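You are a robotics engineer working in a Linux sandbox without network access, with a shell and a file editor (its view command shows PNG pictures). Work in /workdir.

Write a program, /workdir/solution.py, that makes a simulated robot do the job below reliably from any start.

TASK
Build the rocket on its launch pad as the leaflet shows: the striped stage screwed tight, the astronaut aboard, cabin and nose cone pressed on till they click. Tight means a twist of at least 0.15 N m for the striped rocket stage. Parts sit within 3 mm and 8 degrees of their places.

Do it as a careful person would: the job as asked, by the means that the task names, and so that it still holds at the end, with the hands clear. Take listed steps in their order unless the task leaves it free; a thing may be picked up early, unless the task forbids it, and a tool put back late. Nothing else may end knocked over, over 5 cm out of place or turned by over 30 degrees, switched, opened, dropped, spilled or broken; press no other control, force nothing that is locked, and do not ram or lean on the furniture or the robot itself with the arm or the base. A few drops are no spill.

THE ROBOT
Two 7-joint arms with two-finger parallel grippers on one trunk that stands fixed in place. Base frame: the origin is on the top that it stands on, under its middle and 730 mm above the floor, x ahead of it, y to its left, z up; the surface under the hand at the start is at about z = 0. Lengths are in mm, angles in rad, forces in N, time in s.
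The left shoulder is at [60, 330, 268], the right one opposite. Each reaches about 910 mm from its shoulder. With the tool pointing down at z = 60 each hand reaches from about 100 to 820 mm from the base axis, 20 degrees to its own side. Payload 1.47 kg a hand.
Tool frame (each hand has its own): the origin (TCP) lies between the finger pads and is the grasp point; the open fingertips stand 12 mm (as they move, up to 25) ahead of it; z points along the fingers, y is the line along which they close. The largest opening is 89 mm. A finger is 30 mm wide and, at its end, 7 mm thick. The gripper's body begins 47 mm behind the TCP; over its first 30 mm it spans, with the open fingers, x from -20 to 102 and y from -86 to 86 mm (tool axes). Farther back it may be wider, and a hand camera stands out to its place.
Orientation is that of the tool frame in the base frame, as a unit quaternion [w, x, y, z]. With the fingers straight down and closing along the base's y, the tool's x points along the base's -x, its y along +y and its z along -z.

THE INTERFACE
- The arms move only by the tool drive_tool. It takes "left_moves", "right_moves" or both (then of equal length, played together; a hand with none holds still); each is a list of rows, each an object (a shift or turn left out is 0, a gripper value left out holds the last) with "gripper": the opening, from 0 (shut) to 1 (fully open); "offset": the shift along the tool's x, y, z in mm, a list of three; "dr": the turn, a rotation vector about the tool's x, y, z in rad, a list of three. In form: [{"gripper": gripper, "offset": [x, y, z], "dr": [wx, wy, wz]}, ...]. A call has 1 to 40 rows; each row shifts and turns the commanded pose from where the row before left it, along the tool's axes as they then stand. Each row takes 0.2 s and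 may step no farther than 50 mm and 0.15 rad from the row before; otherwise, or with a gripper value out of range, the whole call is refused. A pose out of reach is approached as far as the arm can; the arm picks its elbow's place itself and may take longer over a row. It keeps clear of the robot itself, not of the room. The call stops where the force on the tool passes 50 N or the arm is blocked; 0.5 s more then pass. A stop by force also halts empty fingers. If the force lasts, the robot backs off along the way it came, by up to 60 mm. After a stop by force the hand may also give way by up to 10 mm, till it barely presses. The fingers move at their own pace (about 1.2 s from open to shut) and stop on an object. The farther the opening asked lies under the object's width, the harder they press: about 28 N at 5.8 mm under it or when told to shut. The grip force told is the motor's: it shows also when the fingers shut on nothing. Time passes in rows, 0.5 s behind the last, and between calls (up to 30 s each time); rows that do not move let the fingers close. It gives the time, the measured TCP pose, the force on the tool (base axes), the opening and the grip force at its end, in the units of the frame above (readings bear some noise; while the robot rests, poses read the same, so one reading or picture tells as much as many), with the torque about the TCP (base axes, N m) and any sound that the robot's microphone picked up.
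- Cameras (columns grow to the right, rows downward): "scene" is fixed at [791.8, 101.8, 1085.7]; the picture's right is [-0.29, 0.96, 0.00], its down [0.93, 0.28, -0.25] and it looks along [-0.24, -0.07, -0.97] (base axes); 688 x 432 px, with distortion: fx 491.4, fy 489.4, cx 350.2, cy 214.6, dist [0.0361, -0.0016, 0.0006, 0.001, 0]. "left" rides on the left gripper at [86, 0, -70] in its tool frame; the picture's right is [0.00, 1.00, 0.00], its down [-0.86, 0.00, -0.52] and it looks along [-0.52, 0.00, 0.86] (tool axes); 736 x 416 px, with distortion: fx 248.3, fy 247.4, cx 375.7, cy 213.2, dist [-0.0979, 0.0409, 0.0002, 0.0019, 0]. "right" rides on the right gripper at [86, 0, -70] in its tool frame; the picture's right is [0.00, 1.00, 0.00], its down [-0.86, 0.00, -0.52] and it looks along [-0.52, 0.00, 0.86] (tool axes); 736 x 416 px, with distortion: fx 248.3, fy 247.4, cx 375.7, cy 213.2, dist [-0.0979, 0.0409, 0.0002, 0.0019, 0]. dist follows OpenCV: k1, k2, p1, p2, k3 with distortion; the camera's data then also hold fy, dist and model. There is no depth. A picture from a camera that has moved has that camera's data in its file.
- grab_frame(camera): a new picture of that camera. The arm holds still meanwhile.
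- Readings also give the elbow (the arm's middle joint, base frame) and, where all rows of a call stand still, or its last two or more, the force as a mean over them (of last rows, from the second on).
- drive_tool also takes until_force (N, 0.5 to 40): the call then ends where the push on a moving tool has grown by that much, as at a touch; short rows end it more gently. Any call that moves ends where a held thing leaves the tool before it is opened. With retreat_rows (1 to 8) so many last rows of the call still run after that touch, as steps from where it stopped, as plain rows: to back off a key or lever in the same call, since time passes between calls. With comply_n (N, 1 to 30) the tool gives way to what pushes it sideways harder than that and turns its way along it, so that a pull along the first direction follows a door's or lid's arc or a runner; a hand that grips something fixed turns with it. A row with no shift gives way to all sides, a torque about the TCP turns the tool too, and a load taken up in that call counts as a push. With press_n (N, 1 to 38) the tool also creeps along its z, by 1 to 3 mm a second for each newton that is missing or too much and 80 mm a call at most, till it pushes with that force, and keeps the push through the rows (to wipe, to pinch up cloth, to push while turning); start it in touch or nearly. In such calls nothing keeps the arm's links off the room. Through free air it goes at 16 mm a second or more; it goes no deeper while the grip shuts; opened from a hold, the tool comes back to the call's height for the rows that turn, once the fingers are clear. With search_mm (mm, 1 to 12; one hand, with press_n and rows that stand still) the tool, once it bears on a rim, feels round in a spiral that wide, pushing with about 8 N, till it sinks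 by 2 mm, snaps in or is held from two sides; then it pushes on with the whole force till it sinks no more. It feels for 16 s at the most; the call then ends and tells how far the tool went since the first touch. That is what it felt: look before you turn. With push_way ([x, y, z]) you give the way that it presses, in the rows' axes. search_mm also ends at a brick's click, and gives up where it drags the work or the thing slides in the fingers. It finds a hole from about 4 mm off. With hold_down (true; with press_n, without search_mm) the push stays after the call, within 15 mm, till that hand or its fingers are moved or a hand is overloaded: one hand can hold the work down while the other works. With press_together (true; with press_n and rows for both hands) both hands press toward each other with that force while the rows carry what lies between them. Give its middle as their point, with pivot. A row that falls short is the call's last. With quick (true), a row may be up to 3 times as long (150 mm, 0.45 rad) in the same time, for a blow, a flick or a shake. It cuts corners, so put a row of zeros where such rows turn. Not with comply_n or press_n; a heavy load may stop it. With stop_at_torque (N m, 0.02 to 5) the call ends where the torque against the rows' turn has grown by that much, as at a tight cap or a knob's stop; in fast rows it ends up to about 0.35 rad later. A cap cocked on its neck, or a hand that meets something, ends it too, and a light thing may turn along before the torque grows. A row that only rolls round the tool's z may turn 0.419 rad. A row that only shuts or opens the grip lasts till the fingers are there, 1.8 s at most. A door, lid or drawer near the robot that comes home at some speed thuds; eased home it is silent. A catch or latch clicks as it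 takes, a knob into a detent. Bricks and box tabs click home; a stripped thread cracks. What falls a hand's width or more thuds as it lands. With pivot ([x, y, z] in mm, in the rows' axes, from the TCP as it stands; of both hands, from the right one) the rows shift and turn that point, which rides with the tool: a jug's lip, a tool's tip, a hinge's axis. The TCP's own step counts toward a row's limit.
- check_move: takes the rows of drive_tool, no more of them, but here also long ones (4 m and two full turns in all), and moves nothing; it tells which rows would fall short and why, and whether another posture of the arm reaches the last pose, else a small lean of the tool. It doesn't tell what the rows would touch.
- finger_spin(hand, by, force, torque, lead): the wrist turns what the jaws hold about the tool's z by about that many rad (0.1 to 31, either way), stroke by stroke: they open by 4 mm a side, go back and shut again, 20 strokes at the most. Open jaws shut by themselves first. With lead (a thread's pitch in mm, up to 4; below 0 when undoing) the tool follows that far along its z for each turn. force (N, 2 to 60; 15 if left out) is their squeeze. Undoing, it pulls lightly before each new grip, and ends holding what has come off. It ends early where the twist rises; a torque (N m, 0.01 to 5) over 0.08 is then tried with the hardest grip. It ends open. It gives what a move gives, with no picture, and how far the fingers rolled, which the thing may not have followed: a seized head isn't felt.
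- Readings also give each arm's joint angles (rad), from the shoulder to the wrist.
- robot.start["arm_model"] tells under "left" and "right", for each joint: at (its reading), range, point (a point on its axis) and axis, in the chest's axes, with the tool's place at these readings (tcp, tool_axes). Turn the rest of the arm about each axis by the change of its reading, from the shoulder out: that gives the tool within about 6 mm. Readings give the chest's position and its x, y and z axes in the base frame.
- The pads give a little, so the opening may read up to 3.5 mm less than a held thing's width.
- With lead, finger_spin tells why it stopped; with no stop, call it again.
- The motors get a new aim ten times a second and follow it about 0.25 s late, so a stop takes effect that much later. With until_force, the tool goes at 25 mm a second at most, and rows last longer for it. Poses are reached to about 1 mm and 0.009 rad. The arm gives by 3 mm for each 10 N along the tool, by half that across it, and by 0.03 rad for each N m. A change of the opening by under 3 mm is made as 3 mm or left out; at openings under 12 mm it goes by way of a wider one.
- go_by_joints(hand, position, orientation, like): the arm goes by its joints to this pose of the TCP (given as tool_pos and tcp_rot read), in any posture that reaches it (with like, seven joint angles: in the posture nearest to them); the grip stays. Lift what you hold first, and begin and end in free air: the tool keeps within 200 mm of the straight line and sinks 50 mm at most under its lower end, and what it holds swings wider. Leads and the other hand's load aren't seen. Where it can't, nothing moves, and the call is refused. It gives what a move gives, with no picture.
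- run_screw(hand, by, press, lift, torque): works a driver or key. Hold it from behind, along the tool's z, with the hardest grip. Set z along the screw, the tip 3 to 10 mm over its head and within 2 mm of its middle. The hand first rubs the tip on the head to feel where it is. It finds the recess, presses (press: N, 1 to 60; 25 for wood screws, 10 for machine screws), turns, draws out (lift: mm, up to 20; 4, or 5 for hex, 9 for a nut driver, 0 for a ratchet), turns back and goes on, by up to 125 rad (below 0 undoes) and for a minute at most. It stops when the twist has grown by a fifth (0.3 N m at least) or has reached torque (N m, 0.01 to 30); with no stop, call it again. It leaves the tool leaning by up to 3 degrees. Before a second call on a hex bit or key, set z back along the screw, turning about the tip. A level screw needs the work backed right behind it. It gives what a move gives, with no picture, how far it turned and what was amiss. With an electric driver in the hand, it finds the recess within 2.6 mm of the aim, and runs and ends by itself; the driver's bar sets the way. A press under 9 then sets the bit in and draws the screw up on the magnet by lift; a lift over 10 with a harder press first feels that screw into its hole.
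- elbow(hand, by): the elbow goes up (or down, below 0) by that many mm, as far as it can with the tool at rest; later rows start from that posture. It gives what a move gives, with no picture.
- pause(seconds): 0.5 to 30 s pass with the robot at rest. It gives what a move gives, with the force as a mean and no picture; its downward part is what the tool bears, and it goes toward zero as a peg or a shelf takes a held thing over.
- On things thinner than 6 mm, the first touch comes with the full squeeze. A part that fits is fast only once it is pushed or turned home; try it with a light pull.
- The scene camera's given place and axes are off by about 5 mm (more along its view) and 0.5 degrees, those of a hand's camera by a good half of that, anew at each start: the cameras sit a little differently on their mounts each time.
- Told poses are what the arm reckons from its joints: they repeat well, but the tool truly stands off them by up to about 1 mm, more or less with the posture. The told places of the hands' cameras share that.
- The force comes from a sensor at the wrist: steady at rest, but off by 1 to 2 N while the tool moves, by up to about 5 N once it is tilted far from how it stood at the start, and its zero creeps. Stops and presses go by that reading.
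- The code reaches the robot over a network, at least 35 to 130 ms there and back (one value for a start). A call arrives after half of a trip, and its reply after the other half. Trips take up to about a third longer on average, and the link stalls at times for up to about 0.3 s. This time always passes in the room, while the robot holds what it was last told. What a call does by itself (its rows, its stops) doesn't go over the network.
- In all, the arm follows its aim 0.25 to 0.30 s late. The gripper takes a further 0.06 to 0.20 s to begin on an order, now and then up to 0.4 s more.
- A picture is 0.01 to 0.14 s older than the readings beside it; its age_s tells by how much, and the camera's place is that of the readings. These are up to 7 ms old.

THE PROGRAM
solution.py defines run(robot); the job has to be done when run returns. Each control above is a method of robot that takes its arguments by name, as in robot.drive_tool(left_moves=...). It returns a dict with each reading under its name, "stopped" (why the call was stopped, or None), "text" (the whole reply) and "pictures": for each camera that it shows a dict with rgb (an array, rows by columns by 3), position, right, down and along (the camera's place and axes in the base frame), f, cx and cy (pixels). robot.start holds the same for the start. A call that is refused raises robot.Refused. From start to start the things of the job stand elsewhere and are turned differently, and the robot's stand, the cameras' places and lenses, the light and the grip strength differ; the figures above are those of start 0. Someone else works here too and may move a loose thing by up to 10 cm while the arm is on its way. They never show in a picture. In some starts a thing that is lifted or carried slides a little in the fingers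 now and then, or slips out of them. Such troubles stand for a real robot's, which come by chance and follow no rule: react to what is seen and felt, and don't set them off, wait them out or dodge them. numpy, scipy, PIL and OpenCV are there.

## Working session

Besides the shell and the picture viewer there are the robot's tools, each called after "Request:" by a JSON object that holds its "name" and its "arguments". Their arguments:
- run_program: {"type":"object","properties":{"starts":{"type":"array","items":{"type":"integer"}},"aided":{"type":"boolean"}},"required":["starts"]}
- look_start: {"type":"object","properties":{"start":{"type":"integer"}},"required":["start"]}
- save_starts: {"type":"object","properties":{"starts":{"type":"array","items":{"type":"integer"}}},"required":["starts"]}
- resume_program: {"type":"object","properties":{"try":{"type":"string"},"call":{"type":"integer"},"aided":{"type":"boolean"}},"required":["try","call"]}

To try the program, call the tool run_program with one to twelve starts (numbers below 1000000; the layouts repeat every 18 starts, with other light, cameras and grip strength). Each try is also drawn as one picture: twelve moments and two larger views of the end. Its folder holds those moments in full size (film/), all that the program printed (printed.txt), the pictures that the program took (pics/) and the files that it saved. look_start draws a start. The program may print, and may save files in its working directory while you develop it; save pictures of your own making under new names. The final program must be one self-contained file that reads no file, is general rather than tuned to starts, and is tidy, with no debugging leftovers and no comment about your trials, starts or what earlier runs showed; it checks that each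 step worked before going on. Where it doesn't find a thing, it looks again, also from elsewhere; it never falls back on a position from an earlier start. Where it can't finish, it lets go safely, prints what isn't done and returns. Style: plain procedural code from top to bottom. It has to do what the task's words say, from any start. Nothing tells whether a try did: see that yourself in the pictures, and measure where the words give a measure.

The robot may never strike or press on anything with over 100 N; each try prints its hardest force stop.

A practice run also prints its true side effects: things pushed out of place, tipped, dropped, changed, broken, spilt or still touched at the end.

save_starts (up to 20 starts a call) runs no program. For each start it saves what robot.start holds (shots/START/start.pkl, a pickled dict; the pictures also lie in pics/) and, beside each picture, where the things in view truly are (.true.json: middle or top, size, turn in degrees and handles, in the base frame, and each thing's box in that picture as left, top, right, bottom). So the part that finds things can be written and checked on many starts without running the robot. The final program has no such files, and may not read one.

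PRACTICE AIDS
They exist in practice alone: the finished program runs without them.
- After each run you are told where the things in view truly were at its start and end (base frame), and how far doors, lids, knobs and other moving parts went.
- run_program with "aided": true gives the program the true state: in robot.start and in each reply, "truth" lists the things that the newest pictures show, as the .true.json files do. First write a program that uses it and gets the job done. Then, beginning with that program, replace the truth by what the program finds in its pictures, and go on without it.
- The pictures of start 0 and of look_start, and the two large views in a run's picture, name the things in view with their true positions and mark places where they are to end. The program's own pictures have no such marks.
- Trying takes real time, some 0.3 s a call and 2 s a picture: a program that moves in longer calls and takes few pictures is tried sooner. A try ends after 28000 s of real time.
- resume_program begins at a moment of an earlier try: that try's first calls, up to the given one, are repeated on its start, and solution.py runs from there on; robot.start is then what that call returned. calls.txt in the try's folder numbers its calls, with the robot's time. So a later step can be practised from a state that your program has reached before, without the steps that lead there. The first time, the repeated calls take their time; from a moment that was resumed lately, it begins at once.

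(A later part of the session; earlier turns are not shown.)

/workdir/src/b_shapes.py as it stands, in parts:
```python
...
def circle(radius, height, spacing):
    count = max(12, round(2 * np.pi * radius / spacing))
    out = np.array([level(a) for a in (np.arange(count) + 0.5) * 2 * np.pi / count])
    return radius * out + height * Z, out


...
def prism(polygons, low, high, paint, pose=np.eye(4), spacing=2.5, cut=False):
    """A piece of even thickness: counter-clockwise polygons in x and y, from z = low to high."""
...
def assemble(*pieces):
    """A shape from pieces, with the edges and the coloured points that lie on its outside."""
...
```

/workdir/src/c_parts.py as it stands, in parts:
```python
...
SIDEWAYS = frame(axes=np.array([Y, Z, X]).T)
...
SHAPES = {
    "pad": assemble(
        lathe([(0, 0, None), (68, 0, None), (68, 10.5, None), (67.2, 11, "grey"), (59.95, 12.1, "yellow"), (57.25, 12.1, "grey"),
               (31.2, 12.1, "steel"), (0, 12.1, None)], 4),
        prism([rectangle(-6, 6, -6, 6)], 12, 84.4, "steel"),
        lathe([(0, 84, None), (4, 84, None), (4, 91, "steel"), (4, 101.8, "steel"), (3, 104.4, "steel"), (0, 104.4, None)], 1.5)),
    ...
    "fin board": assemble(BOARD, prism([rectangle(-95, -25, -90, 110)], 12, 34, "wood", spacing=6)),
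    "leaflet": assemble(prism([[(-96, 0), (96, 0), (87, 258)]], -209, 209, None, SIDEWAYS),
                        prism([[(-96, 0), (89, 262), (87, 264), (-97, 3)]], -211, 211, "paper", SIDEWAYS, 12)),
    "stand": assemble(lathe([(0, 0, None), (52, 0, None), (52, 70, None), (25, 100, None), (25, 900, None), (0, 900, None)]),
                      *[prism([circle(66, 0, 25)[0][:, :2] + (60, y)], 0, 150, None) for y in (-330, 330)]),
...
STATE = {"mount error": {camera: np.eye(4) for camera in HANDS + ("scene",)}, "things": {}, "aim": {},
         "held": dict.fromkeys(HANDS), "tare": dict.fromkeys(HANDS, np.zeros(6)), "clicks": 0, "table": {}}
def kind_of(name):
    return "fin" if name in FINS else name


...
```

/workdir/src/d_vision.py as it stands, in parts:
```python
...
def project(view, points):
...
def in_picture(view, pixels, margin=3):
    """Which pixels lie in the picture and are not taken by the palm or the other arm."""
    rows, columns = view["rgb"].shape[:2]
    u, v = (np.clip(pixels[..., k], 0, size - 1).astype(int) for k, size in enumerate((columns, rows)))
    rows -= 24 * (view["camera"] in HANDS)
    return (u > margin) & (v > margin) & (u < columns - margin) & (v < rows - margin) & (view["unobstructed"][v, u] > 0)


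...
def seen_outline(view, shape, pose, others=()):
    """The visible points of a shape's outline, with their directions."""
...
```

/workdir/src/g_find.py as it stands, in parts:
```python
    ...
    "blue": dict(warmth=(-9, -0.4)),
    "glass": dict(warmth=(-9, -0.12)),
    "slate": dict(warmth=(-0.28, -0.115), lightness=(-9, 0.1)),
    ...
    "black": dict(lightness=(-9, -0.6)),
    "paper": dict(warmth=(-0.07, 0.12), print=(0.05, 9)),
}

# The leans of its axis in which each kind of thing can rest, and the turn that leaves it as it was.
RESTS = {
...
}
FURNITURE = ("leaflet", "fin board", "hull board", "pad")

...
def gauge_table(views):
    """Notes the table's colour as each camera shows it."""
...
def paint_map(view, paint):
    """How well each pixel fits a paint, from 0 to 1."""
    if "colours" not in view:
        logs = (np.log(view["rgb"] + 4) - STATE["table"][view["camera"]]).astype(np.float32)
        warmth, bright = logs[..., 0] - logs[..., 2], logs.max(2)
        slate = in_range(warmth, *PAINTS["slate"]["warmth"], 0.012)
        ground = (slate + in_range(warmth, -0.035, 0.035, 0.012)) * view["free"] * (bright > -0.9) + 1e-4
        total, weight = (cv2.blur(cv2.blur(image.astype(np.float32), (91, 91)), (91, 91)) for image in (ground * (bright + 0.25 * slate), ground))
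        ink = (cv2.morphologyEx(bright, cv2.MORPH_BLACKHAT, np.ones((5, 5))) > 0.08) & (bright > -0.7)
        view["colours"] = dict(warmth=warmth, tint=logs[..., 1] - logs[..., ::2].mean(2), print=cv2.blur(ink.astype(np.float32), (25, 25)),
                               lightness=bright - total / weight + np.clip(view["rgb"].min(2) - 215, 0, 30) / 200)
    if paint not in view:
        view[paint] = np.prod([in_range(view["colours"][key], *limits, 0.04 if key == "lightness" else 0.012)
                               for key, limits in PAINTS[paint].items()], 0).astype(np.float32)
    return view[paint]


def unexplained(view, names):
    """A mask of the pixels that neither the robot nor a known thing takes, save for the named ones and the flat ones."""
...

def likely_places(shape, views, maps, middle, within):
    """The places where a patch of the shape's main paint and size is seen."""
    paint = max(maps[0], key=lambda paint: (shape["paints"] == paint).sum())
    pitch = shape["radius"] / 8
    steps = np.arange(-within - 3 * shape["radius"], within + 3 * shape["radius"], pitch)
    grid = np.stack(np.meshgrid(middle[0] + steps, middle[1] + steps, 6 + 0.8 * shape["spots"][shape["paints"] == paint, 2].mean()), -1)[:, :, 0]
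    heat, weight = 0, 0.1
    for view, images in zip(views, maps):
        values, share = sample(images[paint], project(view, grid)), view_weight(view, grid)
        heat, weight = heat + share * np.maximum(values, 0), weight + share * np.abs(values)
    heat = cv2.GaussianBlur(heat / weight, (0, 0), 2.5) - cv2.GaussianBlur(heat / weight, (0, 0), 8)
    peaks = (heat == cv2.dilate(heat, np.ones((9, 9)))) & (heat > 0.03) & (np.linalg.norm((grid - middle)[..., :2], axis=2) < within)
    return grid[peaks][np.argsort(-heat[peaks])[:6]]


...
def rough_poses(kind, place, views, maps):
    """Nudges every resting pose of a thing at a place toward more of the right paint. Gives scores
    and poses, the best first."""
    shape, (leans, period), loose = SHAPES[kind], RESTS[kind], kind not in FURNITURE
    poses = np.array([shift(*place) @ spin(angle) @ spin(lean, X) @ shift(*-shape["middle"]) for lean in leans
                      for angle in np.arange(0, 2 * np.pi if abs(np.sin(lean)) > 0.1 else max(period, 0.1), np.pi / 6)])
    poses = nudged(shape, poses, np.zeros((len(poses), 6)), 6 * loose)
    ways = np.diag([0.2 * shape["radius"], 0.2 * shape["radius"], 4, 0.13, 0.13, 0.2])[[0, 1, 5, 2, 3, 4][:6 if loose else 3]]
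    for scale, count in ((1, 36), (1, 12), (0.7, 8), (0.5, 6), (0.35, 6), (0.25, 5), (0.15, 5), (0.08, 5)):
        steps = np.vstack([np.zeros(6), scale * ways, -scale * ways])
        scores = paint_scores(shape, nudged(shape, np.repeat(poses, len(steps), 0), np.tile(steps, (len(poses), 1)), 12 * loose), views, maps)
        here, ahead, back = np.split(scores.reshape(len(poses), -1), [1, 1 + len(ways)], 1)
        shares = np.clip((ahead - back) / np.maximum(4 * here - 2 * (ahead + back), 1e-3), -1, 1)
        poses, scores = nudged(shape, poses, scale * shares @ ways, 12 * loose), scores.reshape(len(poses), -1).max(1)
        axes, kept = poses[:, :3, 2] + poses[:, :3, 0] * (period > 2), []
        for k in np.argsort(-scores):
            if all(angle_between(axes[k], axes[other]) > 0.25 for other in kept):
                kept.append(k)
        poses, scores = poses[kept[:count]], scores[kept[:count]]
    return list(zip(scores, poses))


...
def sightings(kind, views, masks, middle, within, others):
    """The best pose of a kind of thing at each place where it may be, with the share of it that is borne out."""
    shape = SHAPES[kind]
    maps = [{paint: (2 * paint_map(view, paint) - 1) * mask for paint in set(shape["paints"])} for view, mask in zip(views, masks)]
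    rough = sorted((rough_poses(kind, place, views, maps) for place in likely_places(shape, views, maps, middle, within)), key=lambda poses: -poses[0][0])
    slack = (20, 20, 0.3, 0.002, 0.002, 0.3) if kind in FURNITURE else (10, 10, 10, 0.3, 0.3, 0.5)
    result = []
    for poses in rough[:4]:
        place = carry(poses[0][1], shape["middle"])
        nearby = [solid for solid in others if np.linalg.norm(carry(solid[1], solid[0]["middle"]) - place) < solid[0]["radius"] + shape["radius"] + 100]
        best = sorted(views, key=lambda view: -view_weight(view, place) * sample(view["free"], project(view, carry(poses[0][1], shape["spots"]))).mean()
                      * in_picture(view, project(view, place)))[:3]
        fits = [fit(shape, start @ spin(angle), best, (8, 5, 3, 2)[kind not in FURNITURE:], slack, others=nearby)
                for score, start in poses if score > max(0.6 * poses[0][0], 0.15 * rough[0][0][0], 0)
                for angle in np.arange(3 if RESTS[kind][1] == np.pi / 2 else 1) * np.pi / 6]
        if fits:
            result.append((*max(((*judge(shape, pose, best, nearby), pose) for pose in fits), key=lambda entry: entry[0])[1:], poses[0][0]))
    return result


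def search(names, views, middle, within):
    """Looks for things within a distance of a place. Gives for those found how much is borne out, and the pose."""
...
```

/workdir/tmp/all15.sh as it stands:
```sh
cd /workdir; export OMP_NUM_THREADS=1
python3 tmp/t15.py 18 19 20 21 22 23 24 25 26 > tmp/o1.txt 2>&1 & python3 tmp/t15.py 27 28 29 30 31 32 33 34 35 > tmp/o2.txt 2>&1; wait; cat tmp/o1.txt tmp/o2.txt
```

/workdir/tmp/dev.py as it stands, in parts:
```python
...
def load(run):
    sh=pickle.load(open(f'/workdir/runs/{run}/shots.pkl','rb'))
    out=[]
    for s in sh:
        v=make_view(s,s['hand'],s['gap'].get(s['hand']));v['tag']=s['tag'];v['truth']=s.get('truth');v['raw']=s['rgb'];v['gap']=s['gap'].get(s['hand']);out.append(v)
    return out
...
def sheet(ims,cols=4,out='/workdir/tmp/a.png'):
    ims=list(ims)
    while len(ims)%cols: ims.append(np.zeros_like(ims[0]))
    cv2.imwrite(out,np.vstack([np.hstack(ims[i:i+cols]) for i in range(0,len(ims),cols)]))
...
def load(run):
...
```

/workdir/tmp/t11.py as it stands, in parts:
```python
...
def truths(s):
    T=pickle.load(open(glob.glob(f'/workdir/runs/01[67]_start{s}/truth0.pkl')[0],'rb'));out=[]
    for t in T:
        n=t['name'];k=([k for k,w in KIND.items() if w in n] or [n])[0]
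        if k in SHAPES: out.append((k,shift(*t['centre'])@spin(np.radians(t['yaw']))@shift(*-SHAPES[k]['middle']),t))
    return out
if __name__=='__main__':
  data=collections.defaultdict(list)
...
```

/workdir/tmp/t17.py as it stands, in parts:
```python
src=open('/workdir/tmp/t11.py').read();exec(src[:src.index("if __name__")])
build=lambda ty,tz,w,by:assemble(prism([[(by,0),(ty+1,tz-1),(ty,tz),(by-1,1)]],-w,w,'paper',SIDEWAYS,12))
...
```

```bash
cd /workdir && python3 - <<'E'
p='/workdir/src/c_parts.py';s=open(p).read()
a=s.index('    "leaflet": assemble(');b=s.index('    "stand":')
s=s[:a]+'''    "leaflet": assemble(prism([[(-92, 0), (96, 0), (10, 180)]], -205, 205, None, SIDEWAYS),
                        prism([[(-94, 0), (53, 261), (51, 262), (-96, 1)]], -210, 210, "paper", SIDEWAYS, 12)),
'''+s[b:]
open(p,'w').write(s)
p='/workdir/src/g_find.py';s=open(p).read()
s=s.replace('"glass": dict(warmth=(-9, -0.12))','"glass": dict(warmth=(-9, -0.21))')
s=s.replace('''key=lambda paint: (shape["paints"] == paint).sum())''','''key=lambda paint: (shape["paints"] == paint).sum() * (paint != "glass"))''')
s=s.replace('''    heat = cv2.GaussianBlur(heat / weight, (0, 0), 2.5) - cv2.GaussianBlur(heat / weight, (0, 0), 8)
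''','''    heat = cv2.GaussianBlur(heat / weight, (0, 0), 2.5)
    heat -= np.max([cv2.morphologyEx(heat, cv2.MORPH_OPEN, line.astype(np.uint8)) for line in (np.ones((1, 29)), np.ones((29, 1)), np.eye(21), np.eye(21)[::-1])], 0)
''')
s=s.replace('(8, 5, 3, 2)[kind not in FURNITURE:]','(12, 8, 5, 3, 2)[2 * (kind not in FURNITURE):]')
s=s.replace('print=(0.05, 9)','print=(0.025, 9)')
open(p,'w').write(s)
E
bash tmp/all15.sh
```

```text
18 leaf 0.20 20/3!! | fin  0.23 4/0 | hull 0.21 5/-0 | pad 0.20 2/-18 | nozz 0.58 1/1 | stag 0.46 1/1 | tail 0.26 7/15 | cabi 0.33 2/1 | ring 0.54 1/5 | nose 0.55 2/-1 | astr 0.40 2/1 11s
19 leaf 0.34 28/3!! | fin  0.33 2/-0 | hull 0.28 2/1 | pad 0.33 1/-8 | nozz 0.66 1/1 | stag 0.46 2/7 | tail 0.41 0/2 | cabi 0.36 2/1 | ring 0.64 0/1 | nose 0.51 2/-6 | astr 0.38 1/1 12s
20 leaf 0.47 25/-6!! | fin  0.35 2/0 | hull 0.38 2/0 | pad 0.30 0/1 | nozz 0.55 1/1 | stag 0.59 3/7 | tail 0.41 4/9 | cabi 0.51 1/2 | ring 0.65 1/1 | nose 0.65 2/-0 | astr 0.37 1/1 12s
21 leaf 0.38 3/-0 | fin  0.36 2/-0 | hull 0.33 1/0 | pad 0.38 1/-5 | nozz 0.65 1/0 | stag 0.53 0/0 | tail 0.48 1/1 | cabi 0.19 9/1 | ring 0.67 1/1 | nose 0.62 1/-1 | astr 0.38 1/1 13s
22 leaf 0.26 6/3 | fin  0.29 2/0 | hull 0.28 6/-0 | pad 0.17 2/-12 | nozz 0.57 0/-0 | stag 0.38 3/11 | tail 0.43 0/1 | cabi 0.30 3/4 | ring 0.63 1/2 | nose 0.48 1/-2 | astr 0.37 0/1 14s
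23 leaf 0.14 13/13!! | fin  0.26 3/-0 | hull 0.25 2/-1 | pad 0.30 3/8 | nozz 0.47 1/1 | stag 0.45 1/-0 | tail 0.30 6/167? | cabi 0.15 6/24? | ring 0.50 2/5 | nose 0.46 1/-1 | astr 0.24 1/0 14s
24 leaf 0.14 39/11!! | fin  0.39 1/0 | hull 0.31 1/1 | pad 0.37 2/0 | nozz 0.63 1/1 | stag 0.41 6/19 | tail 0.30 6/15 | cabi 0.27 6/-6 | ring 0.67 1/1 | nose 0.64 1/-1 | astr 0.45 1/0 14s
25 leaf 0.32 3/2 | fin  0.27 4/0 | hull 0.24 6/-1 | pad 0.26 6/-26? | nozz 0.47 2/0 | stag 0.34 5/18 | tail 0.36 5/17 | cabi 0.32 2/4 | ring 0.43 1/-0 | nose 0.43 3/1 | astr 0.37 3/8 12s
26 leaf 0.35 6/2 | fin  0.31 4/0 | hull 0.33 3/0 | pad 0.28 4/6 | nozz 0.59 0/0 | stag 0.50 1/5 | tail 0.42 2/4 | cabi 0.22 1/90? | ring 0.60 1/1 | nose 0.56 0/-1 | astr 0.43 0/1 15s
27 leaf 0.28 5/0 | fin  0.24 3/-1 | hull 0.35 4/0 | pad 0.23 2/7 | nozz 0.54 2/17 | stag 0.44 5/14 | tail 0.10 806/79!! | cabi 0.23 1/2 | ring 0.64 1/2 | nose 0.42 0/-1 | astr 0.19 2/4 11s
Traceback (most recent call last):
  File "/workdir/tmp/t15.py", line 9, in <module>
    calibrate(FURNITURE[1:],sh,(8,5,3,2,1.5))
    ~~~~~~~~~^^^^^^^^^^^^^^^^^^^^^^^^^^^^^^^^
  File "/workdir/src/f_look.py", line 27, in calibrate
    eye, origin = camera_pose(view), pose_of(name)[:3, 3]
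                                     ~~~~~~~^^^^^^
  File "/workdir/src/f_look.py", line 6, in pose_of
    return STATE["things"][name]["pose"]
           ~~~~~~~~~~~~~~~^^^^^^
KeyError: 'pad'
```

```bash
cd /workdir && cat > tmp/t16.py <<'E'
src=open('/workdir/tmp/t11.py').read();exec(src[:src.index("if __name__")])
def add(name,pose): STATE['things'][name]=dict(kind=kind_of(name),shape=SHAPES[kind_of(name)],pose=pose)
s=int(sys.argv[1]);name=sys.argv[2];sh=load(f'01[67]_start{s}');T=truths(s);gauge_table(sh);add('stand',np.eye(4));print(STATE['table'])
S=SHAPES[name];tp=[t for t in T if t[0]==name][0][1]
if name!='leaflet': add('leaflet',[t for t in T if t[0]=='leaflet'][0][1])
masks=[unexplained(v,[name]) for v in sh];maps=[{p:(2*paint_map(v,p)-1)*m for p in set(S['paints'])} for v,m in zip(sh,masks)]
pl=likely_places(S,sh,maps,np.array([420.,0,0]),680);print(pl,tp[:3,3])
DEBUG=True
r=search([name],sh,np.array([420.,0,0]),680).get(name,(0,tp))
ims=[]
for v,m in zip(sh,maps):
    m=m[sys.argv[3]]
    im=(v['raw'][...,::-1]*.6+np.stack([0*m,0*m,np.maximum(m,0)],-1)*100).astype(np.uint8).copy()
    for p,c in ((tp,(0,255,0)),(r[1],(255,0,255))):
        for q in project(v,seen_outline(v,S,p)[0])[::1 if name=='leaflet' else 9]: cv2.circle(im,(int(q[0]),int(q[1])),int(name=='leaflet'),c,-1)
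    ims.append(cv2.resize(im,(600,340),interpolation=cv2.INTER_AREA))
sheet(ims[:6] if name!='leaflet' else ims[:2]+ims[3:],3,sys.argv[4])
E
python3 tmp/t16.py 28 pad grey tmp/b1.png; python3 tmp/t16.py 24 leaflet paper tmp/b2.png; python3 -c "
import cv2,numpy as np
cv2.imwrite('tmp/a.png',np.vstack([cv2.imread('tmp/b1.png'),cv2.imread('tmp/b2.png')]))"; python3 tmp/t16.py 27 tail white tmp/b3.png
```

```text
{'scene': array([5.01, 5.03, 4.98], dtype=float32), 'left': array([5.07, 5.09, 5.03], dtype=float32), 'right': array([5.02, 5.  , 4.91], dtype=float32)}
[[ 427.49  276.04   54.14]
 [ 513.43  276.04   54.14]
 [ 491.94 -379.22   54.14]
 [ 470.46 -271.8    54.14]
 [ 556.4  -357.74   54.14]
 [ 406.01 -336.25   54.14]] [469.84 -76.78  -0.2 ]
{'right': array([4.99, 5.01, 4.98], dtype=float32), 'scene': array([5.05, 5.05, 4.99], dtype=float32), 'left': array([4.85, 4.9 , 4.87], dtype=float32)}
[[203.72 -50.67 110.8 ]
 [369.33 512.42 110.8 ]] [187. -49.   2.]
       leaflet 0.41 30.1 [198.58 -58.94 131.04] 0
{'right': array([5.13, 5.11, 5.03], dtype=float32), 'scene': array([5.15, 5.19, 5.13], dtype=float32), 'left': array([5.1 , 5.11, 5.04], dtype=float32)}
[[ 316.36 -357.08   22.75]
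 [ 402.2  -156.78   22.75]
 [ 716.95  574.91   22.75]
 [  67.01  247.89   22.75]
 [ 757.82  427.75   22.75]
 [ 602.49 -291.67   22.75]] [ 404.06 -152.08    0.  ]
       tail 0.27 11.9 [ 327.99 -344.76   31.45] 168
       tail 0.08 7.4 [729.35 598.33  19.53] 167
```

View /workdir/tmp/a.png

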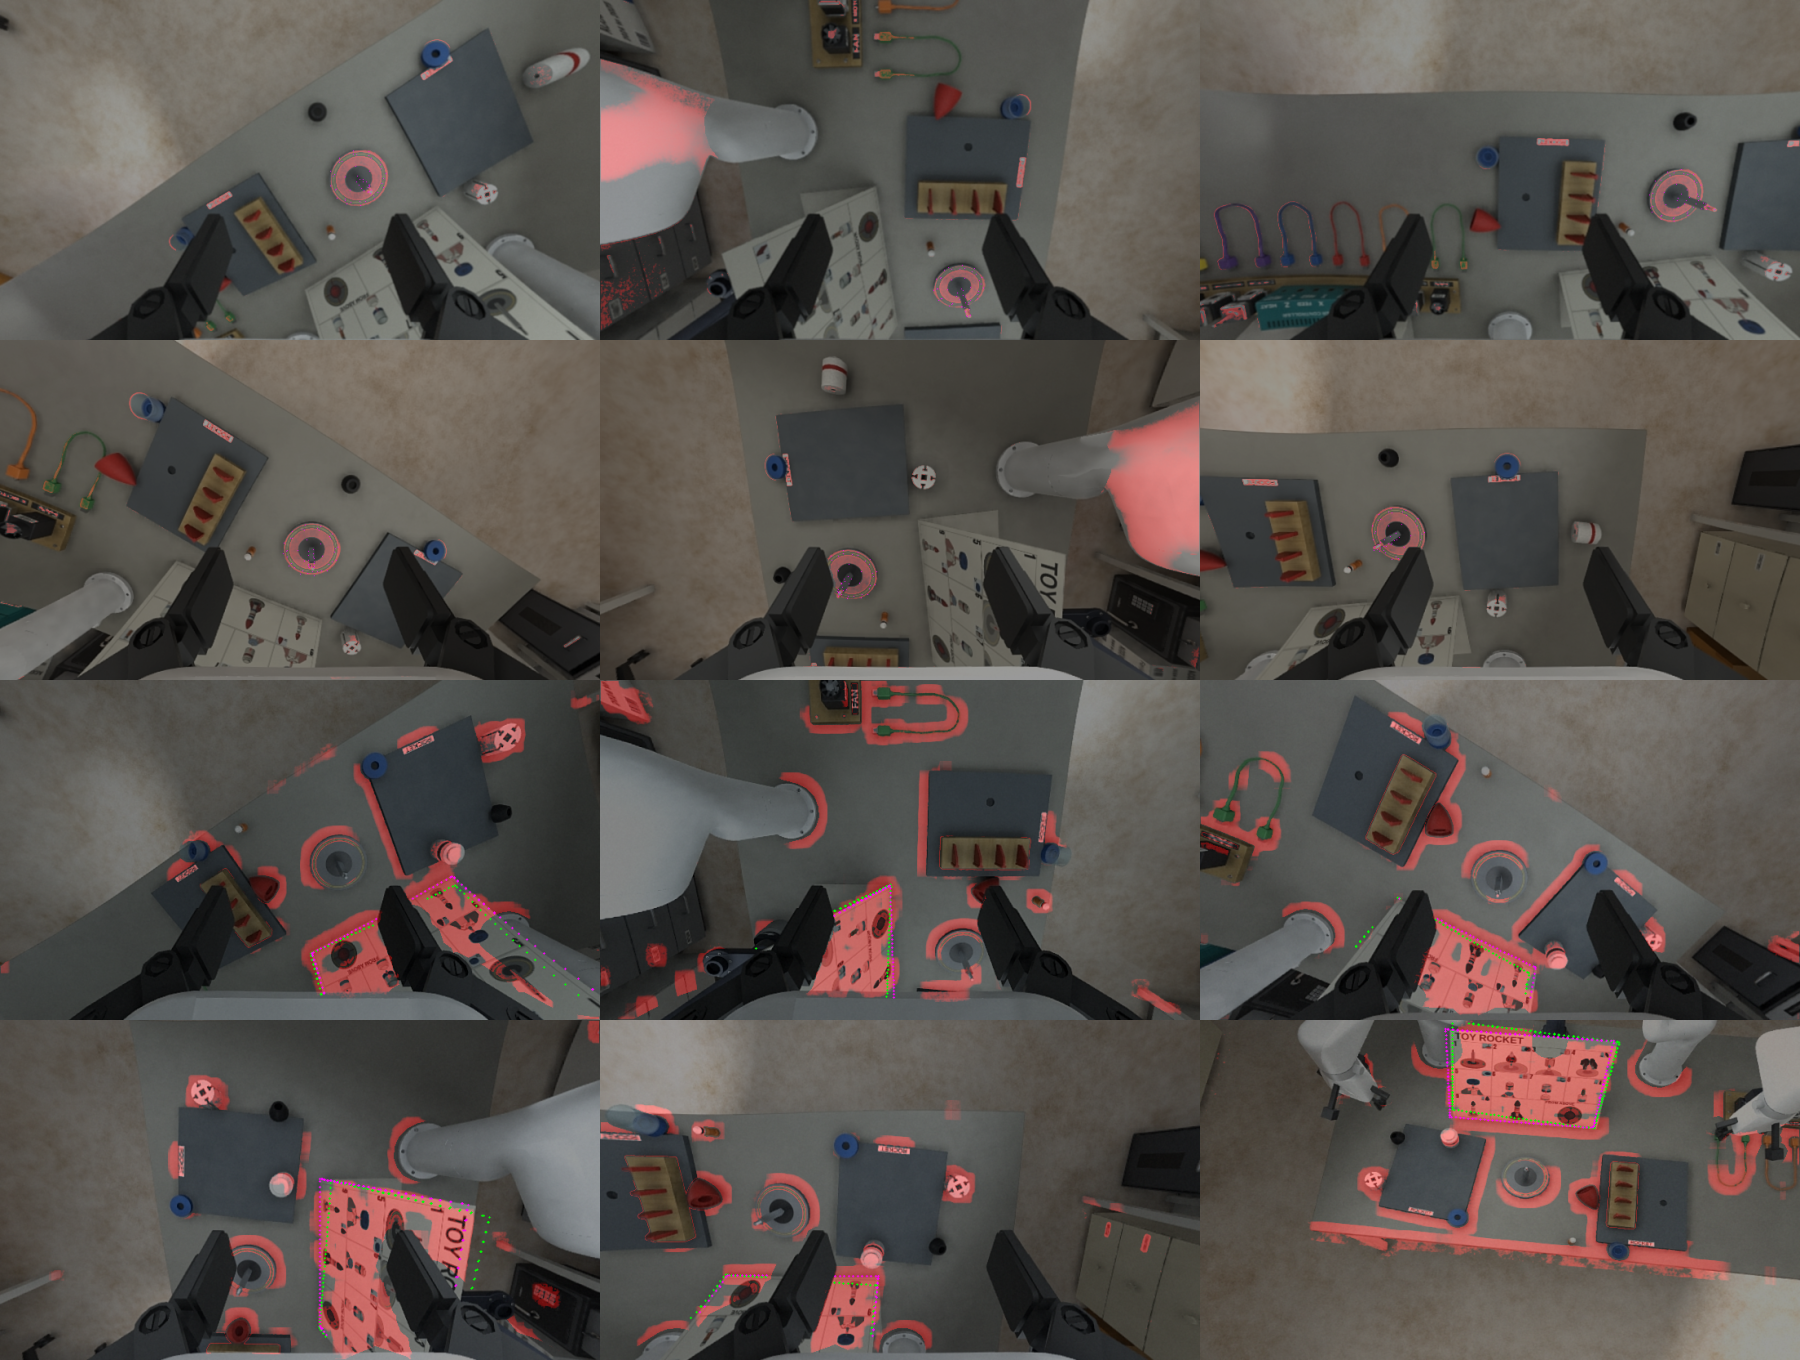

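```bash
cd /workdir && python3 - <<'E'
p='/workdir/src/c_parts.py';s=open(p).read()
s=s.replace('[(-94, 0), (53, 261), (51, 262), (-96, 1)]','[(-94, 0), (52, 259), (50, 260), (-96, 1)]')
open(p,'w').write(s)
p='/workdir/src/g_find.py';s=open(p).read()
a=s.index('# The leans of its axis');b=s.index('FURNITURE =')
s=s[:a]+'''# For each kind of thing: the leans of its axis in which it can rest, the turn about that axis that
# leaves it as it was (0 for any), and the paint that it is first noticed by.
LOOKS = {
    "leaflet": ((0,), 2 * np.pi, "paper"),
    "fin board": ((0,), 2 * np.pi, "slate"),
    "hull board": ((0,), np.pi, "slate"),
    "pad": ((0,), np.pi / 2, "grey"),
    "nozzle": ((0, 1.97, np.pi), 0, "black"),
    "tail": ((0, 1.57, np.pi), np.pi / 2, "white"),
    "fin": ((0, 1.57, -1.57), 2 * np.pi, "red"),
    "ring": ((0, 1.57), 0, "blue"),
    "stage": ((0, 1.57, np.pi), 0, "white"),
    "cabin": ((0, 1.57, np.pi), 0, "blue"),
    "astronaut": ((0, 1.57), 0, "orange"),
    "nose": ((0, 1.85), 0, "red"),
}
'''+s[b:]
s=s.replace('RESTS[','LOOKS[').replace('(leans, period), loose','(leans, period, _), loose')
s=s.replace('def likely_places(shape, views','def likely_places(kind, views').replace('''    paint = max(maps[0], key=lambda paint: (shape["paints"] == paint).sum() * (paint != "glass"))
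''','''    shape, paint = SHAPES[kind], LOOKS[kind][2]
''').replace('likely_places(shape, views, maps, middle, within))','likely_places(kind, views, maps, middle, within))')
s=s.replace('print=cv2.blur(ink.astype(np.float32), (25, 25)),','''
                               print=cv2.blur(cv2.morphologyEx(ink.astype(np.float32), cv2.MORPH_CLOSE, np.ones((37, 37))), (7, 7)),''').replace(', \n',',\n')
s=s.replace('print=(0.025, 9)','print=(0.5, 9)')
s=s.replace('''* in_picture(view, project(view, place)))[:3]''','''* in_picture(view, project(view, place)))[:3 + 2 * (kind in FURNITURE)]''')
open(p,'w').write(s)
E
sed -i 's/RESTS\[/LOOKS[/' tmp/t15.py; sed -i 's/likely_places(S,/likely_places(name,/' tmp/t16.py; python3 tmp/t16.py 27 tail white tmp/a.png
```

```text
{'scene': array([5.15, 5.19, 5.13], dtype=float32), 'right': array([5.13, 5.11, 5.03], dtype=float32), 'left': array([5.1 , 5.11, 5.04], dtype=float32)}
[[ 316.36 -357.08   22.75]
 [ 402.2  -156.78   22.75]
 [ 716.95  574.91   22.75]
 [  67.01  247.89   22.75]
 [ 757.82  427.75   22.75]
 [ 602.49 -291.67   22.75]] [ 404.06 -152.08    0.  ]
       tail 0.27 11.9 [ 327.99 -344.76   31.45] 168
       tail 0.08 7.4 [729.35 598.33  19.53] 167
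```

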